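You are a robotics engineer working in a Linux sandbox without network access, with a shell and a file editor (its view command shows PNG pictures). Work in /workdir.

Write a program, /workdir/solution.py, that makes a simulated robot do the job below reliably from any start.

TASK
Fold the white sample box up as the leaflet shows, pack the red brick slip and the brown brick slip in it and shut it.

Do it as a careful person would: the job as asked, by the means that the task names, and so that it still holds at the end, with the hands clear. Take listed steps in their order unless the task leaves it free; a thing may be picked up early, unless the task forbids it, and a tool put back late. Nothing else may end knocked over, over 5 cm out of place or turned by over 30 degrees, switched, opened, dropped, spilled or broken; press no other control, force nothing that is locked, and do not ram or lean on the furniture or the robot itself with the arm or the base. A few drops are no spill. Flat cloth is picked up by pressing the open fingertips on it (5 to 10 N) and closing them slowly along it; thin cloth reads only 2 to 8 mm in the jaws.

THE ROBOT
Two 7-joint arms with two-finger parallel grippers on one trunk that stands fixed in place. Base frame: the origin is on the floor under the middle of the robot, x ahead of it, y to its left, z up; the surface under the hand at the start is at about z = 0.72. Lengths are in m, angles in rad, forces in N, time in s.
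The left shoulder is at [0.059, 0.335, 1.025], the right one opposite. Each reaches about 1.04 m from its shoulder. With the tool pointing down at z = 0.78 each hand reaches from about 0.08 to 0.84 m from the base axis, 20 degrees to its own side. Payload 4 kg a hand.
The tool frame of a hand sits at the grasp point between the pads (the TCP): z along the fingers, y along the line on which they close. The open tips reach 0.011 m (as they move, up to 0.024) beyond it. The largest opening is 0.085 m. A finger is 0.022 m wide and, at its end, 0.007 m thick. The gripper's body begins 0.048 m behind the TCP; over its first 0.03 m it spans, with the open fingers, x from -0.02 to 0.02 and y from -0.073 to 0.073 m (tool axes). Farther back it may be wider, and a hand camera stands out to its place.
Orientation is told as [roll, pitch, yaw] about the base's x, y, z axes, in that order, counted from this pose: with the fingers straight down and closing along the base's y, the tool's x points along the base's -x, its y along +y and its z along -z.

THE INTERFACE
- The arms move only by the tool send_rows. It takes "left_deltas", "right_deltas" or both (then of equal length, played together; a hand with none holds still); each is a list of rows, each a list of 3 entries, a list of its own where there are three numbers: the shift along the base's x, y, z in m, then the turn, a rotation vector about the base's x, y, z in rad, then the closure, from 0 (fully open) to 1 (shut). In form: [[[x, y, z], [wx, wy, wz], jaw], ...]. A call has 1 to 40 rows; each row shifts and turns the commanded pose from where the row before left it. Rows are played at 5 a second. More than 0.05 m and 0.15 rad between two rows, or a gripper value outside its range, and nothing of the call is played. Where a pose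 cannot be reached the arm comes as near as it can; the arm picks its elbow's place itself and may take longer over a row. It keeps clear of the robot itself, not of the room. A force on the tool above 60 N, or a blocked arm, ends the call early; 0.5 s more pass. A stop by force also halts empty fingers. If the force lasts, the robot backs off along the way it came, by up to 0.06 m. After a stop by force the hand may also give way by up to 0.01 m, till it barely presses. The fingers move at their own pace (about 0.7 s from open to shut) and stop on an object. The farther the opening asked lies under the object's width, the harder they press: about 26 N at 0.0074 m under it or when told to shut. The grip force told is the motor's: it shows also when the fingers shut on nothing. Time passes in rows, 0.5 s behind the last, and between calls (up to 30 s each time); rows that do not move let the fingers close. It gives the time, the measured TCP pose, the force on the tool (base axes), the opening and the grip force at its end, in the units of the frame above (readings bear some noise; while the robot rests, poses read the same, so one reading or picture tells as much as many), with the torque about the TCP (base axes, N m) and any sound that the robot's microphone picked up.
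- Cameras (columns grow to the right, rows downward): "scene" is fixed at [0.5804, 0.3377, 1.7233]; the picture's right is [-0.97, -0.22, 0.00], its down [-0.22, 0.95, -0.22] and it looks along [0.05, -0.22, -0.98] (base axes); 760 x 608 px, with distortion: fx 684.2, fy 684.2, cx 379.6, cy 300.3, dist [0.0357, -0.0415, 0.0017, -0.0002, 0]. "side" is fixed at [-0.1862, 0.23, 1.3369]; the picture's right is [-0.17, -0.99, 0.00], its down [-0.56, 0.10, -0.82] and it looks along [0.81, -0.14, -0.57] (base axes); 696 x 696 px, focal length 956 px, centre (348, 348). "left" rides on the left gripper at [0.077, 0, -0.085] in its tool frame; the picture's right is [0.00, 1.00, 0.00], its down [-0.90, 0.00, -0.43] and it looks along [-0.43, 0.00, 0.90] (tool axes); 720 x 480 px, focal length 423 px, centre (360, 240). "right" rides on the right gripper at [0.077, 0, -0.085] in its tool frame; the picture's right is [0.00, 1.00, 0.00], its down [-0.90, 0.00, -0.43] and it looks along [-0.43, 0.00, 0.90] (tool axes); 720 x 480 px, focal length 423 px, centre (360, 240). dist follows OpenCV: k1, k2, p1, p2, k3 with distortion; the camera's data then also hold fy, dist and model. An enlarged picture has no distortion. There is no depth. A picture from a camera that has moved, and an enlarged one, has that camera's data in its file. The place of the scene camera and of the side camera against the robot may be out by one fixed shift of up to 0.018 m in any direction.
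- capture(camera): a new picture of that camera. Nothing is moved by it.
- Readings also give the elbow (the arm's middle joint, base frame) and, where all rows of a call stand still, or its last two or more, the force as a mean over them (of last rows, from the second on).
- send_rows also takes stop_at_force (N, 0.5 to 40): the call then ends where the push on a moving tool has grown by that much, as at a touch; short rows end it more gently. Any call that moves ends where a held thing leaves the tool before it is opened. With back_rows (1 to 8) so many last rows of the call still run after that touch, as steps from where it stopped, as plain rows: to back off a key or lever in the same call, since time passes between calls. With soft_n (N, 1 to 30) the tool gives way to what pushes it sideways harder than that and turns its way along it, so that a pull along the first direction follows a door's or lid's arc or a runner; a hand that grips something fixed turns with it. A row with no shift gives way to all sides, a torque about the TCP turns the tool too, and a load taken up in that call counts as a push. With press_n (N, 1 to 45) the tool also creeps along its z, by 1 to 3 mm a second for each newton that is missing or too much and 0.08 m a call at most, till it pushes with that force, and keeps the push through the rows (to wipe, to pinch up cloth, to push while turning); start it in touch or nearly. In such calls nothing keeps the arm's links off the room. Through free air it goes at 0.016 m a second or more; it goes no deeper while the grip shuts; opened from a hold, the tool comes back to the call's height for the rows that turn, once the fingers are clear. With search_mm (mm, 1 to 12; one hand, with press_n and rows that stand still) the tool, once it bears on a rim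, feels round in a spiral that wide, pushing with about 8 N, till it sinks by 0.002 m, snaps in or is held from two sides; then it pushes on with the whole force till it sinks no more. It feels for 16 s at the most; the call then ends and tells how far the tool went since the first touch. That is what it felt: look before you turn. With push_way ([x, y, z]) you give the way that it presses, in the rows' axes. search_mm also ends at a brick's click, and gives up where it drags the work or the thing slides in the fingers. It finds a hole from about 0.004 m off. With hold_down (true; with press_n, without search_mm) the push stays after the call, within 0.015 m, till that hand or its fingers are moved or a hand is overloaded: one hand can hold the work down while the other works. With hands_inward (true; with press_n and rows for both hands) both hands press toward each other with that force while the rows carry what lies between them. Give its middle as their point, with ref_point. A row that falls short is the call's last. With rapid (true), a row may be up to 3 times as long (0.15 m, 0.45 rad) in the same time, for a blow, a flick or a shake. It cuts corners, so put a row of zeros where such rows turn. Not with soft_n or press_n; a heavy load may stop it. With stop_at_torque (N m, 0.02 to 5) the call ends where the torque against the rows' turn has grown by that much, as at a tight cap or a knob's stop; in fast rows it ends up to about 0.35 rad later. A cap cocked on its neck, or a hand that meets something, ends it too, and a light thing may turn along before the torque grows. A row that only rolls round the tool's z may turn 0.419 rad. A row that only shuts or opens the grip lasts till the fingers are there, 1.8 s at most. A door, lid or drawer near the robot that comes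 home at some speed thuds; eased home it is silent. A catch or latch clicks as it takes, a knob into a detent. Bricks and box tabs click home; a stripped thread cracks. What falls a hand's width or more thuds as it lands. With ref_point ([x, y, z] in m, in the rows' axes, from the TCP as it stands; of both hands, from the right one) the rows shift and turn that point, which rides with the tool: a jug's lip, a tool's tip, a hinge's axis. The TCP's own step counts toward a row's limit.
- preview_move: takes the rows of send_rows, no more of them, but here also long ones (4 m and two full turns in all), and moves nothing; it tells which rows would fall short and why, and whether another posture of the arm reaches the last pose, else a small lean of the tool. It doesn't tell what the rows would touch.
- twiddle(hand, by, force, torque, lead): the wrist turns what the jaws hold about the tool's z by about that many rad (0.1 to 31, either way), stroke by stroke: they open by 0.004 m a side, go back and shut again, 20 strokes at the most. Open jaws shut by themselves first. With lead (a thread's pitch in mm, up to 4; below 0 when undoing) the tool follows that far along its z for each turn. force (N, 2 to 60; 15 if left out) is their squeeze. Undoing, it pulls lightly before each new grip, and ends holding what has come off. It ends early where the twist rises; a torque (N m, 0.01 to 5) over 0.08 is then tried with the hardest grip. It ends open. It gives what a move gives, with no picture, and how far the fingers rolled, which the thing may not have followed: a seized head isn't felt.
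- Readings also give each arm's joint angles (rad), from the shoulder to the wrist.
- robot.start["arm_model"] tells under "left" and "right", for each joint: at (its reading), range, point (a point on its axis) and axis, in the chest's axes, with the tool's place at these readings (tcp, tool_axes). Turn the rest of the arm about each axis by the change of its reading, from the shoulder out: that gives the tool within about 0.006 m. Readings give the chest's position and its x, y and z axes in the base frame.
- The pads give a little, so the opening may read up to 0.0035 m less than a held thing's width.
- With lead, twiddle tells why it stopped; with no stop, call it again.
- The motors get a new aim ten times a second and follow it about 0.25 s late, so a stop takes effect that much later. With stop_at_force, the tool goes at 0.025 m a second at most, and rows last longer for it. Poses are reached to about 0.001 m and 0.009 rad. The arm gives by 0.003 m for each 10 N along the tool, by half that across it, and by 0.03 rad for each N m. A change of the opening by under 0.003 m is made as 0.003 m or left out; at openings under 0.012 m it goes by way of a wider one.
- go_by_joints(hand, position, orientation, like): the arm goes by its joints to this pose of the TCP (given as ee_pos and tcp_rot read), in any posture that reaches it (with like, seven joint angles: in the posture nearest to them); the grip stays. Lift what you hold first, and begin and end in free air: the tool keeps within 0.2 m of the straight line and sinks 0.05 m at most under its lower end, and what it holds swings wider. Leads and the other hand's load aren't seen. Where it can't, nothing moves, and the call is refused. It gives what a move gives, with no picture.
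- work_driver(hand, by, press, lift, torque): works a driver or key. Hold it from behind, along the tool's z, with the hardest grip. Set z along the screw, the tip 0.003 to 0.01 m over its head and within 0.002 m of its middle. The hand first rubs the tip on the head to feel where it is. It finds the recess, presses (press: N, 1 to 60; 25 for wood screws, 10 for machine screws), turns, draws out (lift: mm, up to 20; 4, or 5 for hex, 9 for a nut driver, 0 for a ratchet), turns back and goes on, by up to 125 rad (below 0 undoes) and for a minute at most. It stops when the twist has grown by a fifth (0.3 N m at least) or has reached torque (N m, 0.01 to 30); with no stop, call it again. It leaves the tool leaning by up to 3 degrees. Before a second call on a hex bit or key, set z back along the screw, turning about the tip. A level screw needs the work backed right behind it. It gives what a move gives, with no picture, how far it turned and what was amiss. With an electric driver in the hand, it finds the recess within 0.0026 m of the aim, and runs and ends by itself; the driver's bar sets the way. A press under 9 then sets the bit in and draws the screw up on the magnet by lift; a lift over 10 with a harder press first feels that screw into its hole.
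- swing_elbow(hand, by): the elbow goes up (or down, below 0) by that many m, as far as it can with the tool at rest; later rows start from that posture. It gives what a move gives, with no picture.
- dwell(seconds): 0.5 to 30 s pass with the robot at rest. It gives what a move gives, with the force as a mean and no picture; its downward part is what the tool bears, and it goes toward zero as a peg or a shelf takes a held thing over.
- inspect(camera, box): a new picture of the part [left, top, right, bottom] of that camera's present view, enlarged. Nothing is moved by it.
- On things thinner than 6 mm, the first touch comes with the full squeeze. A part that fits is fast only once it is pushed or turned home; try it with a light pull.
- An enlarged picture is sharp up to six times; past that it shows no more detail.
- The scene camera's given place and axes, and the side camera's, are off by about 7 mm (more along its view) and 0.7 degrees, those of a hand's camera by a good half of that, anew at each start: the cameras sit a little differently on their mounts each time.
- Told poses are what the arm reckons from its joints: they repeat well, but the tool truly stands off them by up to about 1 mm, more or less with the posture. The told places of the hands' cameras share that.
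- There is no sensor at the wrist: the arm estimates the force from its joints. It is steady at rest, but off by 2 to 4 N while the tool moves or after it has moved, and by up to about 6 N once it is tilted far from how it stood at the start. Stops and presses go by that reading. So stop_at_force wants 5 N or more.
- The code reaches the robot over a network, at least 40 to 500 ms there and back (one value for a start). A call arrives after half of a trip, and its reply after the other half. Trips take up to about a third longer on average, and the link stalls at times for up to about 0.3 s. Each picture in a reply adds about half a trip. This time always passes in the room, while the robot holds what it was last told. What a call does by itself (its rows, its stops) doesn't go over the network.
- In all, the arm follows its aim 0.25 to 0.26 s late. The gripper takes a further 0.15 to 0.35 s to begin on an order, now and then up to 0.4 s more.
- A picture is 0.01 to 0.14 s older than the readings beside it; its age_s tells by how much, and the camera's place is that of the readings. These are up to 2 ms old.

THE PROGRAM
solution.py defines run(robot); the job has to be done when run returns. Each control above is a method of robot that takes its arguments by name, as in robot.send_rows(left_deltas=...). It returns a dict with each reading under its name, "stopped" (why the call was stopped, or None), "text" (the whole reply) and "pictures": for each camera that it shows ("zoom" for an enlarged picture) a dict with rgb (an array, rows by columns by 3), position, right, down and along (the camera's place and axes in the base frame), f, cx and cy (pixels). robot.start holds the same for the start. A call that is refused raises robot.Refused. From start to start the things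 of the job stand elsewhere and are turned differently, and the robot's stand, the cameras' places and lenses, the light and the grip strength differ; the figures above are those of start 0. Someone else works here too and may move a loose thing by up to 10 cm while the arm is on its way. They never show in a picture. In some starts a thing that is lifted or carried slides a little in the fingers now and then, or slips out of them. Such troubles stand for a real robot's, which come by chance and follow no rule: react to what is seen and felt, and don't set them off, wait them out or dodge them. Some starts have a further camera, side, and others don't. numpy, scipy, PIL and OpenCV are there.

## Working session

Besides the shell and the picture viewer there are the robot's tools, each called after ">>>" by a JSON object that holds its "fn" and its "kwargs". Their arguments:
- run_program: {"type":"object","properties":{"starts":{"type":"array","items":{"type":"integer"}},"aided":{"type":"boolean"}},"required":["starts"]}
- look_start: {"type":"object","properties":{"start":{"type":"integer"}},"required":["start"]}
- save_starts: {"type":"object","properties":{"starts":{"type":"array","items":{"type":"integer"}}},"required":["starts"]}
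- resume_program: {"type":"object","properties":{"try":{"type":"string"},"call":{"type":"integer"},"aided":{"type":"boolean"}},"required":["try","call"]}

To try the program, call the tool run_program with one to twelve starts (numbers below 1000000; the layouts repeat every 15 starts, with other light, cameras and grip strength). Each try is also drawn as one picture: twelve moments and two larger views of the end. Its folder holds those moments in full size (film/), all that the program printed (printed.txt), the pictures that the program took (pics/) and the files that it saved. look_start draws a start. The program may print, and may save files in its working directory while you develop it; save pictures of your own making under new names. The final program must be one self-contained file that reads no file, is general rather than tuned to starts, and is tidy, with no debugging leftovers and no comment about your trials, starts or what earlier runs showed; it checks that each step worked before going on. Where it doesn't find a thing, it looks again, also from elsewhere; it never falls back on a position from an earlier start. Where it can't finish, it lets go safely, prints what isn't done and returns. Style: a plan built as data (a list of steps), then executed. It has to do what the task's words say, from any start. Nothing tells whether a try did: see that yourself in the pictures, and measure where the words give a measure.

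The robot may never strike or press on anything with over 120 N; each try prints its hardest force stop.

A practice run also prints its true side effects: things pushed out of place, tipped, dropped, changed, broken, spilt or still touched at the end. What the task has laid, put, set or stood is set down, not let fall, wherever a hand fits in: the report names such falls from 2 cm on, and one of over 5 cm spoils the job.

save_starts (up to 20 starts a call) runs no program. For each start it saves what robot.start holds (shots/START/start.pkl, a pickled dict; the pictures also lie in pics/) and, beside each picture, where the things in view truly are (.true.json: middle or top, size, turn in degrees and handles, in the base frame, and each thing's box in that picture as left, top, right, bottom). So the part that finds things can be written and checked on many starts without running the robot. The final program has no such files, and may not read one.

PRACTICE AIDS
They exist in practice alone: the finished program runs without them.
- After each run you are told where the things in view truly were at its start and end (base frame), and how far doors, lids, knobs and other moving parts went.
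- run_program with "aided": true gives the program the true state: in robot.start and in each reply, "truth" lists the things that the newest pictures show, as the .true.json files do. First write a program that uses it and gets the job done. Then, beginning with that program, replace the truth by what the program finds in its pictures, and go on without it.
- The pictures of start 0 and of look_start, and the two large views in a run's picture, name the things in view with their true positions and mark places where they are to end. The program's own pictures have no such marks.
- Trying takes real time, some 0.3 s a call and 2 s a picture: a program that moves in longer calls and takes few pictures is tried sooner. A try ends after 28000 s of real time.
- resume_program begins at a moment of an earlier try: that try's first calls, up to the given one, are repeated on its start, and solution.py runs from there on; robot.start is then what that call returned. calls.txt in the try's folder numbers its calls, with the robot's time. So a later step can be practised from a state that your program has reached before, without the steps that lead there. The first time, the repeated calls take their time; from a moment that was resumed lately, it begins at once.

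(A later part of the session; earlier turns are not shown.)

```bash
cd /workdir/dev; cat see.py
```

```text
# ---------------------------------------------------------------- seeing

class Camera:
    """How far a camera is out on its mount (degrees and mm, in its axes), and how it shows card and table."""

    def __init__(self, doubt):
        self.error, self.doubt, self.hues = np.zeros(6), np.repeat(doubt, 3), None


class View:
    def __init__(self, camera, picture, balls=()):
        self.camera = camera
        self.mount = np.array([picture[key] for key in ("right", "down", "along")]), 1000 * vec(*picture["position"])
        self.focal, self.centre = vec(picture["f"], picture.get("fy", picture["f"])), vec(picture["cx"], picture["cy"]) - 0.5
        self.dist = np.zeros(5) if picture.get("dist") is None else picture["dist"]
        light = np.log(cv2.GaussianBlur(np.float32(picture["rgb"][..., :3]), (0, 0), 0.8) + 4)
        self.hue, self.light = light[..., 0] - light[..., 2], light.mean(-1)
        self.hue[self.covered(np.reshape(balls, (-1, 4))) | (self.light < np.percentile(self.light, 90) - 2)] = np.nan

    def covered(self, balls):
        """The pixels behind these balls."""
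        height, width = self.hue.shape
        pixels = np.stack(np.meshgrid(np.arange(1.5, width, 4), np.arange(1.5, height, 4)), -1)
        rays = unit(np.dstack([(pixels - self.centre) / self.focal, np.ones(pixels.shape[:2])])) @ self.axes
        lines = balls[:, :3] - self.eye
        spans = (lines ** 2).sum(1) - balls[:, 3] ** 2
        mask = (rays @ lines[spans > 0].T > np.sqrt(spans[spans > 0])).any(-1)
        return cv2.resize(np.uint8(mask), (width, height), interpolation=cv2.INTER_NEAREST) > 0

    @property
    def axes(self):
        return turn(self.camera.error[:3], 1) @ self.mount[0]

    @property
    def eye(self):
        return self.mount[1] + self.camera.error[3:] @ self.mount[0]

    @property
    def tan(self):
        """For each pixel: 0 on card, 1 on the table, more on the slips, not a number where the robot is."""
        card, table = self.camera.hues
        return (self.hue - np.float32(card)) / np.float32(table - card)

    def project(self, points):
        seen = (points - self.eye) @ self.axes.T
        x, y = np.moveaxis(np.clip(seen[..., :2] / np.maximum(seen[..., 2:], 1), -50, 50), -1, 0)
        k1, k2, p1, p2, k3 = self.dist
        r = np.minimum(x * x + y * y, 1)
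        gain = 1 + r * (k1 + r * (k2 + r * k3))
        bent = [x * gain + 2 * p1 * x * y + p2 * (r + 2 * x * x), y * gain + 2 * p2 * x * y + p1 * (r + 2 * y * y)]
        return self.centre + self.focal * np.stack(bent, -1)

    def shadow(self, points):
        """Where points seem to lie on the table."""
        return self.eye + (points - self.eye) * (TABLE - self.eye[2]) / (points[..., 2:] - self.eye[2])


def sample(image, pixels):
    return cv2.remap(image, np.float32(pixels), None, cv2.INTER_LINEAR, borderValue=np.nan)


class Grid:
    """Square cells on the table around a point."""

    def __init__(self, centre, reach, cell):
        self.cell, self.half = cell, int(reach / cell)
        self.corner = centre[:2] - self.half * cell
        x, y = np.meshgrid(*(self.corner[:, None] + cell * np.arange(2 * self.half + 1)))
        self.points = np.stack([x, y, np.full_like(x, TABLE)], -1)

    def index(self, points):
        return (points[..., :2] - self.corner) / self.cell

    def filled(self, solids):
        mask = np.zeros(self.points.shape[:2], np.uint8)
        for corners in solids:
            cv2.fillConvexPoly(mask, cv2.convexHull(np.int32(16 * self.index(corners))), 1, shift=4)
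        return mask


def search(view, feature, thing, reach, yaws, cell, band=4):
    """Slides and turns a thing's silhouette to where a feature drops most from inside to outside of it."""
    size = max(np.linalg.norm(view.shadow(corners) - thing.origin, axis=1).max() for corners in thing.solids())
    stencil, field = Grid(thing.origin, 1.15 * size + 3 * band * cell, cell), Grid(thing.origin, reach + 1.15 * size, cell)
    plan = feature(field.points)
    known, plan = np.float32(np.isfinite(plan)), np.float32(np.nan_to_num(plan))
    inner = slice(field.half - int(reach / cell), field.half + int(reach / cell) + 1)
    best = (-np.inf, thing)
    for yaw in yaws:
        mask = np.float32(stencil.filled([view.shadow(corners) for corners in thing.moved(0, 0, yaw).solids()]))
        rim, score = mask - cv2.GaussianBlur(mask, (0, 0), band), 0
        for side in (1, -1):
            kernel = np.maximum(side * rim, 0) / np.maximum(side * rim, 0).sum()
            total, weight = (cv2.filter2D(image, -1, kernel, borderType=cv2.BORDER_CONSTANT)[inner, inner] for image in (plan, known))
            score = score + side * (total + 0.5 * (1 - weight))
        place = field.points[inner, inner].reshape(-1, 3)[score.argmax()]
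        best = max(best, (score.max(), thing.moved(*(place - thing.origin)[:2], yaw)), key=lambda found: found[0])
    return best


def shows(eye, points, thing, slabs):
    """Whether each sight line first meets a plain face of a thing, and neither a cut edge nor nothing."""
    nearest, met = np.full(len(points), np.inf), np.full((len(points), 2), 1e3)
    for rotation, shift, outline, thickness in slabs:
        start, way = (eye - shift) @ rotation, (points - eye) @ rotation
        normals, limits = bounds(tuple(outline), thickness)
        speed = normals @ way.T + 1e-9
        steps = (limits - normals @ start)[:, None] / speed
        enter, leave = np.where(speed < 0, steps, 0).max(0), np.where(speed > 0, steps, nearest).min(0)
        hit = enter < np.minimum(leave, nearest)
        nearest[hit], met[hit] = enter[hit], start[:2] + way[hit, :2] * enter[hit, None]
    return np.isfinite(nearest) & thing.plain(met)


class Outline:
    """The points of some slabs of a thing where a view should show its plain faces end."""

    def __init__(self, view, thing, which=None):
        self.view, slabs = view, thing.slabs()
        rims = [(i, *rim(tuple(slabs[i][2]), slabs[i][3])) for i in which or range(len(slabs))]
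        self.slab = np.concatenate([[i] * len(flat) for i, flat, _ in rims])
        self.flat = np.vstack([flat for _, flat, _ in rims])
        along = np.vstack([tangents @ slabs[i][0].T for i, _, tangents in rims])
        points = self.points(slabs)
        across = unit(np.cross(along, view.eye - points))
        probes = points + vec(-2.2, -1.3, -0.2, 0.2, 1.3, 2.2)[:, None, None] * across
        plain = shows(view.eye, probes.reshape(-1, 3), thing, slabs).reshape(6, -1)
        way = 1 * (plain[:3].all(0) & ~plain[3:5].any(0)) - (plain[3:].all(0) & ~plain[1:3].any(0))
        self.pixels, self.away = view.project(points), across * way[:, None]
        self.tangent = view.project(points + along) - self.pixels
        self.normal = unit(self.tangent[:, ::-1] * (1, -1))
        self.normal *= np.sign((self.normal * (view.project(points + self.away) - self.pixels)).sum(1, keepdims=True))
        self.size = np.linalg.norm(points - view.eye, axis=1) / view.focal[0]
        self.keep((way != 0) & np.isfinite(sample(view.hue, self.pixels[None])[0]))

    def keep(self, which):
        for name in ("slab", "flat", "pixels", "away", "tangent", "normal", "size"):
            setattr(self, name, getattr(self, name)[which])

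    def points(self, slabs):
        rotations, shifts = (np.array([slab[i] for slab in slabs])[self.slab] for i in (0, 1))
        return (rotations @ self.flat[..., None])[..., 0] + shifts

    def find(self, feature, reach):
        """For each point: how sharply a feature drops within reach of it, and how many pixels outward."""
        if not len(self.flat):
            return np.zeros((2, 0))
        span = max(int(reach / np.median(self.size)), 2)
        steps = np.arange(-span - 3, span + 4)
        lines = self.pixels[:, None] + self.normal[:, None] * steps[:, None]
        profile = np.mean([sample(feature, lines + side * self.tangent[:, None]) for side in np.linspace(-2.5, 2.5, 5)], 0)
        drop = np.nan_to_num(profile[:, :-4] + profile[:, 1:-3] - profile[:, 3:-1] - profile[:, 4:]) / 2
        drop = np.maximum(drop, 0) * (1 - 0.4 * abs(steps[2:-2]) / span)
        peak = 1 + drop[:, 1:-1].argmax(1)
        before, top, after = (drop[np.arange(len(drop)), peak + i] for i in (-1, 0, 1))
        return top, steps[peak + 2] + np.clip((after - before) / np.maximum(2 * (2 * top - before - after), 1e-6), -1, 1)

    def misses(self, slabs):
        return ((self.view.project(self.points(slabs)) - self.pixels) * self.normal).sum(1) * self.size


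def fit(views, feature, thing, reaches, cameras=(), loose=(), which=None):
    """Moves a thing, bends its loose panels and corrects the cameras till its outline lies on the edges in the views.

    Gives the thing, and how many points of its outline in view lie on an edge and how many don't.
    """
    features, loose = [feature(view) for view in views], list(loose)
    values = np.concatenate([np.zeros(3 + len(loose))] + [camera.error for camera in cameras])
    doubts = np.concatenate([[50] * 3, [4] * len(loose)] + [2 * camera.doubt for camera in cameras])

    def varied(values):
        for camera, error in zip(cameras, values[3 + len(loose):].reshape(-1, 6)):
            camera.error = error.copy()
        moved = thing.moved(*values[:3])
        return moved.folded({name: thing.angles[name] + by for name, by in zip(loose, values[3:])}) if loose else moved

    def misses(values):
        slabs = varied(values).slabs()
        return np.concatenate([outline.misses(slabs) for outline in outlines])

    for reach in reaches:
        outlines = [Outline(view, varied(values), which) for view in views]
        count = sum(len(outline.flat) for outline in outlines)
        for outline, image in zip(outlines, features):
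            drop, offset = outline.find(image, reach)
            outline.pixels += outline.normal * offset[:, None]
            outline.keep(drop > 0.27)
        values = least_squares(lambda v: np.r_[misses(v), v / doubts], values, loss="cauchy", f_scale=max(reach / 5, 0.6), max_nfev=12).x
    good = (abs(misses(values)) < 2).sum()
    return varied(values), good, count - good


def fold_to_fit(views, box, way):
    """Finds how far the panels of a way have come along it, and then how far each is off it."""
    features, which = [faces(view) for view in views], box.family(way)

    def likeness(box):
        drops = [Outline(view, box, which).find(image, 3)[0] for view, image in zip(views, features)]
        return (np.minimum(np.concatenate(drops), 0.7) - 0.2).sum()

    keys = np.array(list(way.values()), float).T
    stages = [a + (b - a) * share for a, b in zip(keys, keys[1:]) for share in np.linspace(0, 1, int(abs(b - a).sum() / 4) + 1)]
    box = max((box.folded(dict(zip(way, stage))) for stage in stages), key=likeness)
    for name in list(way) * 2 * (len(way) > 1):
        box = max((box.folded({name: np.clip(box.angles[name] + by, min(way[name]), max(way[name]))}) for by in sorted(range(-30, 31, 3), key=abs)), key=likeness)
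    return box


def faces(view):
    return -np.clip(view.tan, 0, 1.25)


def cardness(view):
    return np.clip(1 - view.tan, 0, 1)


def on_table(view, image):
    return lambda points: sample(image, view.project(points))


def guess_hues(view):
    """Of the two most common hues before the robot, card has the cooler and the table the warmer."""
    hues = on_table(view, view.hue)(Grid(vec(550, 50), 350, 5).points)
    hues = hues[np.isfinite(hues)]
    pair = np.percentile(hues, (10, 85))
    for _ in range(8):
        pair = [np.median(hues[hues < np.mean(pair)]), np.median(hues[hues >= np.mean(pair)])]
    view.camera.hues = pair


def learn_hues(view, box):
    """Takes the hue of card from within the box's outline, and that of the table from around it."""
    outline = Outline(view, box)
    card, table = (sample(view.hue, view.project(outline.points(box.slabs()) + step * outline.away)[None]) for step in (-14, 14))
    card = np.nanmedian(card)
    view.camera.hues = card, np.median(table[table > (card + np.nanpercentile(table, 70)) / 2])


def find_box(view, box, reach, yaws):
    """Card differs from the table in hue, and from the floor beyond the table in brightness."""
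    wood = view.light[view.tan > 0.6]
    bright = np.clip((view.light - (np.median(wood) if len(wood) else 0)) / 0.35, 0, 1)
    feature = on_table(view, cardness(view) * np.float32(0.4 + 0.6 * bright))
    _, box = search(view, feature, box, reach, yaws, 5)
    return search(view, feature, box, 12, range(-4, 5), 2.5)


def find_slip(view, colour, near, reach):
    tan = view.tan
    image = np.clip((tan - 1.7) / 0.5, 0, 1) if colour == "red" else np.clip((tan - 0.95) / 0.36, 0, 1.5) * (tan < 2)
    _, slip = search(view, on_table(view, image), Slip(near, 0), reach, range(-90, 90, 10), 4, 2)
    return search(view, on_table(view, image), slip, 9, range(-8, 9, 2), 1.5)


class Table:
    """What a view from above tells of the table around the flat box."""

    def __init__(self, view, box):
        self.grid = grid = Grid(vec(600, 50), 600, 3)
        tan = on_table(view, view.tan)(grid.points)
        wood = cv2.morphologyEx(np.uint8(tan > 0.62), cv2.MORPH_OPEN, np.ones((3, 3)))
        card = cv2.dilate(grid.filled(box.solids()), np.ones((5, 5)))
        _, parts = cv2.connectedComponents(wood | card)
        wood &= parts == np.median(parts[card > 0])
        top = cv2.fillConvexPoly(0 * wood, cv2.convexHull(cv2.findNonZero(wood)), 1)
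        self.inside = cv2.distanceTransform(top, cv2.DIST_L2, 5) * grid.cell
        self.other = top & ~wood & ~card & np.isfinite(tan)
        self.clear = cv2.distanceTransform(1 - (self.other & (self.inside > 9)), cv2.DIST_L2, 5) * grid.cell
        self.plan = np.where((self.inside > 6) & (card == 0), np.clip(1 - tan, 0, 1), np.nan).astype(np.float32)
        self.leaflet = self.find_leaflet(view, box)

    def read(self, image, points, beyond=0.0):
        cells = np.float32(self.grid.index(points)).reshape(len(points), -1, 2)
        return cv2.remap(image, cells, None, cv2.INTER_LINEAR, borderValue=beyond).reshape(points.shape[:-1])

    def find_leaflet(self, view, box):
        _, parts, sizes, _ = cv2.connectedComponentsWithStats(cv2.erode(self.other, np.ones((9, 9))))
        if len(sizes) < 2 or sizes[1:, 4].max() * self.grid.cell ** 2 < 8000:
            return None
        paper = self.grid.points[parts == 1 + sizes[1:, 4].argmax()]
        nearest = paper[np.argsort(np.linalg.norm(paper - box.origin, axis=1))[:len(paper) // 3]].mean(0)
        away = nearest - box.origin
        leaflet = Leaflet(nearest, np.degrees(np.arctan2(away[1], away[0])) - 90)
        for reach, yaws, cell in ((200, range(-64, 65, 8), 10), (60, range(-12, 13, 3), 6), (24, range(-3, 4), 4)):
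            _, leaflet = search(view, lambda points: self.read(self.plan, points, np.nan), leaflet, reach, yaws, cell, 3)
        return leaflet


def locate(views, box, way):
    """Fits the box to the views by the panels that have not been worked on; gives nothing where that fails."""
    rest = [i for i in range(len(PANELS)) if i not in box.family(way)]
    box, good, bad = fit(views, faces, box, (12, 6, 3), which=rest)
    return box if good > max(1.6 * bad, 40) else None


def measure(views, box, way):
    box = fold_to_fit(views, box, way) if way else box
    return fit(views, faces, box, (5, 3, 3), loose=[name for name, angle in box.angles.items() if abs(angle) > 3])[0]
```

```bash
cd /workdir/dev; cat eyes.py dbg.py truth.py e1.py e2.py b.sh
```

```text
# ---------------------------------------------------------------- getting about

HOVER = 12.0
CLEAR = 80.0
ROOM = 20.0
MOST_OFFSET = 33.0
RIGHTMOST = -470.0
NOTHING = np.zeros((0, 3))
WAITING = {"left": [(480, 580, 1020), (450, 440, 920), (370, 420, 880)],
           "right": [(490, -330, 1010), (390, -350, 900), (400, -390, 820)]}


def lowest(pose):
    return -tip_corners(pose)[:, 2].min()


class Mover:
    """Chooses postures and ways for the hands among the things that are known."""

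    def __init__(self, robot):
        self.arms = Arms(robot)
        self.box, self.table, self.slips = None, None, {}
        self.tried = []

    def room_from_things(self, balls):
        room = balls[..., 1] - RIGHTMOST
        if self.table and self.table.leaflet:
            room = np.minimum(room, self.table.leaflet.distance(balls))
        return (room - RADII).min(-1)

    def rate(self, hand, poses, edges=NOTHING, skip=0):
        """Cost of each row of poses for a hand (infinite where it can't be), and the balls that it fills."""
        balls, ease = posture(hand, poses)
        ease = ease.min(1)
        room = np.minimum(self.room_from_things(balls).min(1), room_from(edges, balls, skip).min(1) + 4)
        cost = abs(poses[:, 0, 5] - self.arms.aim[hand][5]) / 200 - np.minimum(ease, 15) / 10 - np.minimum(room, 20) / 10
        for tried_by, yaw in self.tried:
            cost += 1.2 * (tried_by == hand) * (abs(poses[:, 0, 5] - yaw) < 45)
        return np.where((ease > 0) & (room > 5), cost, np.inf), balls

    def choose(self, work, shapes=()):
        """Chooses the hand, and the row of poses, for work that takes one hand."""
        edges = np.vstack([shape.standing() for shape in shapes] + [NOTHING])
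        costs = [self.rate(hand, work, edges, 8)[0] + np.linalg.norm(work[..., 3:5], axis=-1).mean(1) / 6
                 + abs(np.diff(work[..., 5])).sum(1) / 200 for hand in HANDS]
        if not np.isfinite(costs).any():
            raise Failed("no hand can get there")
        hand, row = np.unravel_index(np.argmin(costs), np.shape(costs))
        self.chosen = HANDS[hand], work[row, 0, 5]
        return HANDS[hand], work[row]

    def share(self, work, spots, shapes, lean=(0, 0, 0), holds=None, hands=HANDS, overhead=NOTHING):
        """Chooses which hand works and which holds, and how each leans.

        work: rows of poses, any one of which would do the work; spots: where the other hand may press.
        """
        edges = np.vstack([shape.standing() for shape in shapes] + [NOTHING])
        if holds is None:
            holds = stances(leans_around((0, 12, 22, 32, 42)), np.arange(0, 360, 30))
            holds = holds[abs((holds[:, 3:5] * heading(holds[:, 5] + 90)[:, :2]).sum(1)) < 17]
            holds[:, 2] = [lowest(pose) for pose in holds]
        spots = np.reshape(spots, (len(spots), -1, 3))
        holds = np.vstack([holds[:, None] + np.pad(spot, ((0, 0), (0, 4))) for spot in spots])
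        best = (np.inf,)
        for hand in hands:
            work_cost, work_balls = self.rate(hand, work, edges, 8)
            work_cost += np.linalg.norm(work[:, 0, 3:5] - lean[:2], axis=1) / 10
            hold_cost, hold_balls = self.rate(other(hand), holds, np.vstack([edges, overhead]))
            hold_cost += (holds[:, 0, 3:5] ** 2).sum(1) / 700
            usable = np.argsort(hold_cost)[:min(np.isfinite(hold_cost).sum(), 600)]
            for i in np.argsort(work_cost)[:30]:
                if not len(usable) or work_cost[i] + hold_cost[usable[0]] - 4 >= best[0]:
                    break
                room = room_between(hold_balls[usable], work_balls[i]).min(1)
                apart = (work_balls[i, 0, :, 1] - hold_balls[usable, 0, :, 1]) * side_of(hand)
                crossed = np.maximum(100 - apart[:, WRIST_BALL], 0) + np.maximum(-apart[:, 0], 0)
                cost = work_cost[i] + hold_cost[usable] - np.minimum(room, 36) / 9 + crossed / 40
                cost[(room < 12) | (apart[:, WRIST_BALL] < 0)] = np.inf
                if cost.min() < best[0]:
                    best = cost.min(), hand, work[i], holds[usable[cost.argmin()]]
        if len(best) == 1:
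            raise Failed("the hands find no room")
        self.chosen = best[1], best[2][0, 5]
        return best[1:]

    def room_along(self, ways, start):
        """The least room that the hands have on their ways, from each other and from things."""
        poses = self.arms.samples(start, ways, 25.0)
        balls, room = {}, 999.0
        for hand in HANDS:
            balls[hand], ease = posture(hand, poses[hand])
            room = min(room, self.room_from_things(balls[hand]).min() + 10, 3 * (ease.min() - min(ease[0], 0)) + 45)
        return min(room, room_between(*balls.values()).min()), len(poses["left"])

    def travel(self, goals, level=None):
        """Takes one hand or both up, over and down to their goals by the shortest way that is free."""
        level = level or max(TABLE + CLEAR, self.box.edges()[:, 2].max() + 30)
        self.arms.settle(*goals)
        now = {hand: self.arms.pose(hand) for hand in HANDS}
        random = np.random.default_rng(0)

        def raised(poses):
            lift = max(level - min(poses[hand][2] for hand in goals), 0)
            return {**now, **{h: shifted(poses[h], UP * np.clip(level + 70 - poses[h][2], 0, lift)) for h in goals}}

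        first, last, end = raised(now), raised(goals), {**now, **goals}

        def via(hand, share, swerve):
            pose = first[hand] + (last[hand] - first[hand]) * share
            pose[3:5] *= random.choice([0.0, 1.0])
            return shifted(pose, swerve)

        def detours():
            yield []
            for hand in goals:
                yield [{**first, hand: last[hand]}]
            for count in range(400):
                size, stops = min(60 + 2 * count, 260), 1 + count % 3
                swerves = {h: size * random.random() * random.uniform((-1, 0, 0), (0.3, 1, 0.7)) * (1, side_of(h), 1) for h in HANDS}
                shares = {h: np.sort(np.clip(random.uniform(-0.5, 1.5, stops), 0, 1)) for h in goals}
                yield [{**now, **{h: via(h, shares[h][i], swerves[h]) for h in goals}} for i in range(stops)]

        def room_at(poses):
            return self.room_along({hand: [poses[hand]] for hand in HANDS}, poses)[0]

        best = (np.inf, -1.0, None)
        wanted = min([ROOM] + [room_at(poses) - 2 for poses in (now, first, last, end)])
        for count, stages in enumerate(detours()):
            ways = {h: [stage[h] for stage in [first] + stages + [last, end]] for h in HANDS}
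            room, rows = self.room_along(ways, now)
            best = min(best, (rows + 4 * max(wanted - room, 0), room, ways), key=lambda option: option[0])
            if best[1] >= wanted and not 2 < count < 60:
                break
        _, self.room, ways = best
        if self.room < min(0, room_at(now) - 2):
            raise Failed("the hands find no free way")
        self.arms.move({hand: ways[hand] for hand in goals}, step=48)

    def upright(self, hand, point):
        """The pose at a point that asks the least turning of an idle hand."""
        line = point - SHOULDERS[hand]
        ahead = np.degrees(np.arctan2(line[1], line[0]))
        return np.r_[point, 0, 0, np.clip(self.arms.aim[hand][5], ahead - 130, ahead + 130), 0]

    def aside(self, hand, way):
        """Where a hand waits while the other goes along a way."""
        poses = np.array([self.upright(hand, vec(*place)) for place in WAITING[hand]])[:, None]
        cost, balls = self.rate(hand, poses)
        room = room_between(balls, posture(other(hand), np.reshape(way, (-1, 7)))[0]).min(1)
        return poses[np.argmin(cost - np.minimum(room, 80) / 10), 0]

    def unwind(self):
        """Brings an arm whose shoulder or wrist has turned over back into its usual posture."""
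        for hand in HANDS:
            joints = np.degrees(self.arms.reply[hand + "_joint angles"])
            if min(joints[1], joints[5]) < 0 or abs(joints[2]) > 75:
                self.travel({h: self.upright(h, vec(520, 80 + 300 * side_of(h), 1070)) for h in HANDS})
                self.arms.straighten(hand)


# ---------------------------------------------------------------- keeping track of things

class Watcher(Mover):
    """Finds the things, and keeps what is known of them up to date."""

    def __init__(self, robot):
        super().__init__(robot)
        self.cameras = {name: Camera((0.4, 4) if name in HANDS else (0.7, 14)) for name in robot.start["pictures"]}

    def view(self, name):
        picture = self.arms.robot.capture(camera=name)["pictures"][name]
        view = View(self.cameras[name], picture, self.arms.balls(name))
        if view.camera.hues is None:
            guess_hues(view)
        return view

    def wide_views(self):
        """Views of the whole table, one after the other for as long as more are asked for."""
        for name in ("scene", "side", "scene"):
            if name in self.cameras:
                self.travel({hand: self.upright(hand, vec(*WAITING[hand][0])) for hand in HANDS}, 1010)
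                yield self.view(name)
        self.travel({hand: vec(560, 40 + 130 * side_of(hand), 1030, 0, 0, 0, 0) for hand in HANDS}, 1010)
        yield from map(self.view, HANDS)

    def overlook(self, points, height=210.0, turned=False):
        """Views of these points from both hands, side by side above them."""
        goals, (x, y, _) = {}, points.mean(0)
        height = max(TABLE + height, self.box.edges()[:, 2].max() + 50)
        for hand in HANDS:
            side, now = side_of(hand), self.arms.aim[hand][5]
            yaws = [yaw for yaw in range(-180, 181, 30) if side * heading(yaw)[1] > -0.6 and not (turned and abs(wrap(yaw - now)) < 130)]
            poses = vec(*[(x + ahead, y + 125 * side, height + more, 0, 0, yaw, 0)
                          for ahead in range(-270, 121, 30) for more in (0, 90) for yaw in yaws])
            cost = self.rate(hand, poses[:, None])[0] + (poses[:, 2] - height) / 20 - 8 * in_sight(poses, points)
            if not np.isfinite(cost).any():
                raise Failed("the hands cannot get above the box")
            goals[hand] = poses[cost.argmin()]
        self.travel(goals)
        return [self.view(hand) for hand in HANDS]

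    def survey(self):
        """Finds the flat box, the table and the slips, and learns from far and near views how the cameras sit."""
        for camera in self.cameras.values():
            camera.error = np.zeros(6)
        for wide in self.wide_views():
            score, rough = find_box(wide, Box(vec(550, 50, TABLE), 0), 350, range(-180, 180, 6))
            if score > 0.3:
                break
        else:
            raise Failed("the flat box is nowhere to be seen")
        learn_hues(wide, rough)
        self.box, self.table = rough, Table(wide, rough)
        rim = np.vstack([rough.on(name, along_outline(PANELS[name][3], 14)[0]) for name in PANELS if name not in ("floor", "lid")])
        views = self.overlook(rim, 235)
        _, box = max((find_box(view, rough, 130, range(-30, 31, 6)) for view in views), key=lambda found: found[0])
        for view in views:
            learn_hues(view, box)
        wide.camera.error[3:] += wide.mount[0] @ (box.origin - rough.origin)
        views += self.overlook(rim, 190, turned=True)
        box, *_ = fit(views + [wide], faces, box, (14, 8), {view.camera: None for view in views + [wide]})
        views += self.overlook(rim, 60)
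        box, good, bad = fit(views + [wide], faces, box, (12, 6, 4, 3), {view.camera: None for view in views + [wide]})
        if good < 2.5 * bad or np.linalg.norm(wide.camera.error[3:]) > 55:
            raise Failed("the views of the box do not agree")
        self.box, self.table = box, Table(wide, box)
        for colour in SLIPS:
            self.spot_slip(colour, [wide], vec(500, 0), 380)

    def spot_slip(self, colour, views, near, reach):
        """Looks for a slip around a point; tells whether it was seen."""
        score, slip = max((find_slip(view, colour, np.r_[near[:2], TABLE], reach) for view in views), key=lambda found: found[0])
        if score > 0.5:
            slip.origin[2] = TABLE + CARD * self.box.plain(self.box.local(slip.origin)[:2])
            self.slips[colour] = slip
        return score > 0.5

    def seek_slip(self, colour):
        if colour not in self.slips and not any(self.spot_slip(colour, [view], vec(500, 0), 380) for view in self.wide_views()):
            raise Failed(f"the {colour} slip is nowhere to be seen")

    def look(self, way):
        """Measures where the box lies, how far the panels of a way have been folded, and where the slips lie."""
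        self.unwind()
        wide_views = self.wide_views()
        while True:
            shapes = [self.box.folded({name: angles[end] for name, angles in way.items()}) for end in (0, -1)]
            points = [shape.on(name, along_outline(PANELS[name][3], 14)[0]) for shape in shapes for name in way or ["floor"]]
            views = self.overlook(np.vstack(points + [self.box.edges()[::8]]))
            box = locate(views, self.box, way)
            if box:
                break
            for wide in wide_views:
                score, box = find_box(wide, self.box, 170, range(-48, 49, 6))
                if score > 0.3:
                    self.box = box
                    break
            else:
                raise Failed("the box is nowhere to be seen")
        self.box = measure(views, box, way)
        for colour in SLIPS:
            self.spot_slip(colour, views, self.slips.get(colour, self.box).origin, 130)

    def approach(self, goals, way=None):
        """Takes the hands to their goals, and makes sure on the way that the box still lies where it was seen."""
        above = {hand: shifted(pose, UP * max(TABLE + 95 - pose[2], 0)) for hand, pose in goals.items()}
        self.travel({hand: above[hand] if hand in above else self.aside(hand, way) for hand in HANDS})
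        box, good, bad = fit([self.view(hand) for hand in goals], faces, self.box, (8, 4))
        if bad > max(good, 30) or (good > 30 and np.linalg.norm(box.origin - self.box.origin) > 5):
            raise Failed("the box no longer lies where it was seen")
        self.arms.move({hand: [pose] for hand, pose in goals.items()})

import pickle, sys
class Spy:
    """dev only: logs every reply, keeps the truth"""
    def __init__(s, robot):
        s.r = robot; s.start = robot.start; s.T = {}; s.Refused = robot.Refused; s.n = 0; s.note(robot.start)
    def note(s, r):
        for t in r.get('truth') or []: s.T[t['name'].replace('white sample box ', '')] = t
    def __getattr__(s, name):
        def call(**kw):
            r = getattr(s.r, name)(**kw); s.note(r); s.n += 1
            if name == 'send_rows' and not OFF: open('joints.txt', 'a').write(' '.join('%.4f' % v for h in HANDS for k in ('_ee_pos', '_tcp_rot', '_joint angles', '_elbow') for v in r[h + k]) + '\n')
            ex = [l for l in r['text'].split('\n') if l and not l.startswith(('left_', 'right_', 'time_s', 'chest', 'stops so far', 'left joints', 'right joints'))]
            if ex and name not in ('capture', 'inspect') and not OFF: log('  [%d]' % s.n, ' | '.join(ex)[:220])
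            return r
        return call
OFF = False
def log(*a):
    if OFF: print(*a)
    else: print(*a, file=open('log.txt', 'a'))
def r0(a): return '[' + ','.join('%.0f' % v for v in a).replace('-0,', '0,') + ']'
def r1(a): return '[' + ','.join('%.1f' % v for v in a) + ']'
def short(k): return ''.join(w[0] for w in k.split()) if k != 'lid' else 'lid'

ARM = None
class Dev(Job):
    seen = {}; way = None; shots = None; TRUE = True; verbose = False
    def __init__(s, robot):
        s.robot = robot = Spy(robot); s.data = []
        Job.__init__(s, robot)
        move = s.arms.move
        def logged(ways, *a, **k):
            try: return move(ways, *a, **k)
            finally:
                f = sys._getframe(1); A = s.arms
                if s.box and not OFF and f.f_code.co_name != 'move':
                    B = turn(UP, s.box.yaw)
                    log(' #%d t=%.0f %s:%d' % (s.robot.n, A.reply['time_s'], f.f_code.co_name, f.f_lineno), *['%s%s F%s w%.0f' % (h[0], r0(s.box.local(A.pose(h)[:3])), r0(A.force(h) @ B), A.width(h)) for h in HANDS], 'room %.0f' % s.room if f.f_code.co_name == 'travel' else '')
        s.arms.move = logged
    def true_box(s):
        b = s.robot.T['white sample box']
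        return Box(vec(1000 * b['centre'][0], 1000 * b['centre'][1], TABLE), b['yaw'], {**(s.box.angles if s.box else {}), **{k: t['now'] for k, t in s.robot.T.items() if k in PANELS}})
    def report(s, tag):
        if 'white sample box' not in s.robot.T: 
            ch = ' '.join('%s=%d' % (short(k), v) for k, v in s.box.angles.items() if abs(v - s.seen.get(k, 0)) > 3); s.seen = dict(s.box.angles)
            return log('%s t=%.0f box%s' % (tag, s.arms.reply['time_s'], r0([*s.box.origin[:2], s.box.yaw])), ch, *['%s%s' % (c, r0([*s.box.local(v.origin)[:2], wrap(v.yaw - s.box.yaw)])) for c, v in s.slips.items()])
        t = s.true_box(); now = {k: round(v) for k, v in t.angles.items()}
        ch = ' '.join('%s=%d%+d' % (short(k), v, round(s.box.angles[k] - v)) for k, v in now.items() if abs(v - s.seen.get(k, 0)) > 2 or abs(s.box.angles[k] - v) > 6); s.seen = {k: v if abs(v - s.seen.get(k, 0)) > 2 else s.seen.get(k, 0) for k, v in now.items()}
        sl = ['%s%s e%.0f' % (c, r0(s.box.local(v.origin)[:2]), np.linalg.norm(v.origin[:2] - 1000 * vec(*s.robot.T[c + ' brick slip']['centre'][:2]))) for c, v in s.slips.items() if c + ' brick slip' in s.robot.T]
        log('%s t=%.0f box%s err%s %.1f' % (tag, s.arms.reply['time_s'], r0([*t.origin[:2], t.yaw]), r1(t.local(s.box.origin)[:2]), wrap(s.box.yaw - t.yaw)), ch, *sl)
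    def view(s, name):
        v = Job.view(s, name)
        if not OFF:
            t = s.true_box() if 'white sample box' in s.robot.T else None
            s.data.append(dict(call=s.robot.n, cam=name, by=[sys._getframe(i).f_code.co_name for i in (1, 2, 3, 4)], balls=s.arms.balls(name), errors={k: (c.error.copy(), c.hues) for k, c in s.cameras.items()},
                               belief=s.box and (s.box.origin.copy(), s.box.yaw, dict(s.box.angles)), truth=t and (t.origin, t.yaw, t.angles), way=s.way,
                               slips={c: s.robot.T.get(c + ' brick slip') for c in SLIPS}))
            pickle.dump(s.data, open('data.pkl', 'wb'))
        return v
    def share(s, *a, **k):
        h, w, hold = Job.share(s, *a, **k)
        log('  share', h, r0(s.box.local(w[0, :3])), r0(w[0, 3:6]), 'hold', r0(s.box.local(hold[0, :3])), r0(hold[0, 3:6]), 'room %.0f' % room_between(posture(h, w)[0], posture(other(h), hold)[0]).min())
        return h, w, hold
    def choose(s, *a, **k):
        h, w = Job.choose(s, *a, **k); log('  choose', sys._getframe(1).f_code.co_name, h, r0(w[0, :6]), r0(w[-1, :6])); return h, w
_look, _survey, _attempt = Watcher.look, Watcher.survey, attempt
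def look(s, way): s.way = way; _look(s, way); s.report('LOOK')
def survey(s):
    _survey(s); s.report('SURVEY'); log('  cams', *[k + r1(c.error) for k, c in s.cameras.items()])
    if not OFF: pickle.dump(dict(errors={k: (c.error, c.hues) for k, c in s.cameras.items()}, table={k: (v if k not in ('grid', 'leaflet') else vars(v)) for k, v in vars(s.table).items()}), open('survey.pkl', 'wb'))
def attempt(job, words, action, *a):
    if words != 'look at the box': log('== %s (call %d)' % (words, job.robot.n))
    return _attempt(job, words, action, *a)
Job.look, Job.survey = look, survey
_print = print
def print(*a, **k):
    if not k and not OFF: _print('!!', *a, file=open('log.txt', 'a'))
    _print(*a, **k)
def run(robot):
    J = Dev(robot); execute(J, [])
    b = J.box
    for h in (150, 95):
        for lean in (20, -20):
            J.travel({hand: np.r_[b.at(0, 20, h) + (lean, 130 * side_of(hand), 0), lean * 0.5, abs(lean) * side_of(hand), 60 * side_of(hand) + lean * 2, 0] for hand in HANDS})
            for hand in HANDS:
                v = J.view(hand); t = J.true_box(); f, g, bad = fit([v], faces, t, (8, 4, 3)); log(hand, r1((f.origin - t.origin)[:2]), '%.1f' % (f.yaw - t.yaw), g, bad)
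def run(robot):
    J = Dev(robot); print('left:', [s[0] for s in execute(J, PLAN)][:1])
#!/bin/sh
cd /workdir; cat dev/core.py dev/model.py dev/plan.py dev/see.py dev/eyes.py dev/job.py dev/steps.py dev/dbg.py dev/truth.py dev/$1.py > solution.py; python3 -c "import ast;ast.parse(open('solution.py').read())"; date
```

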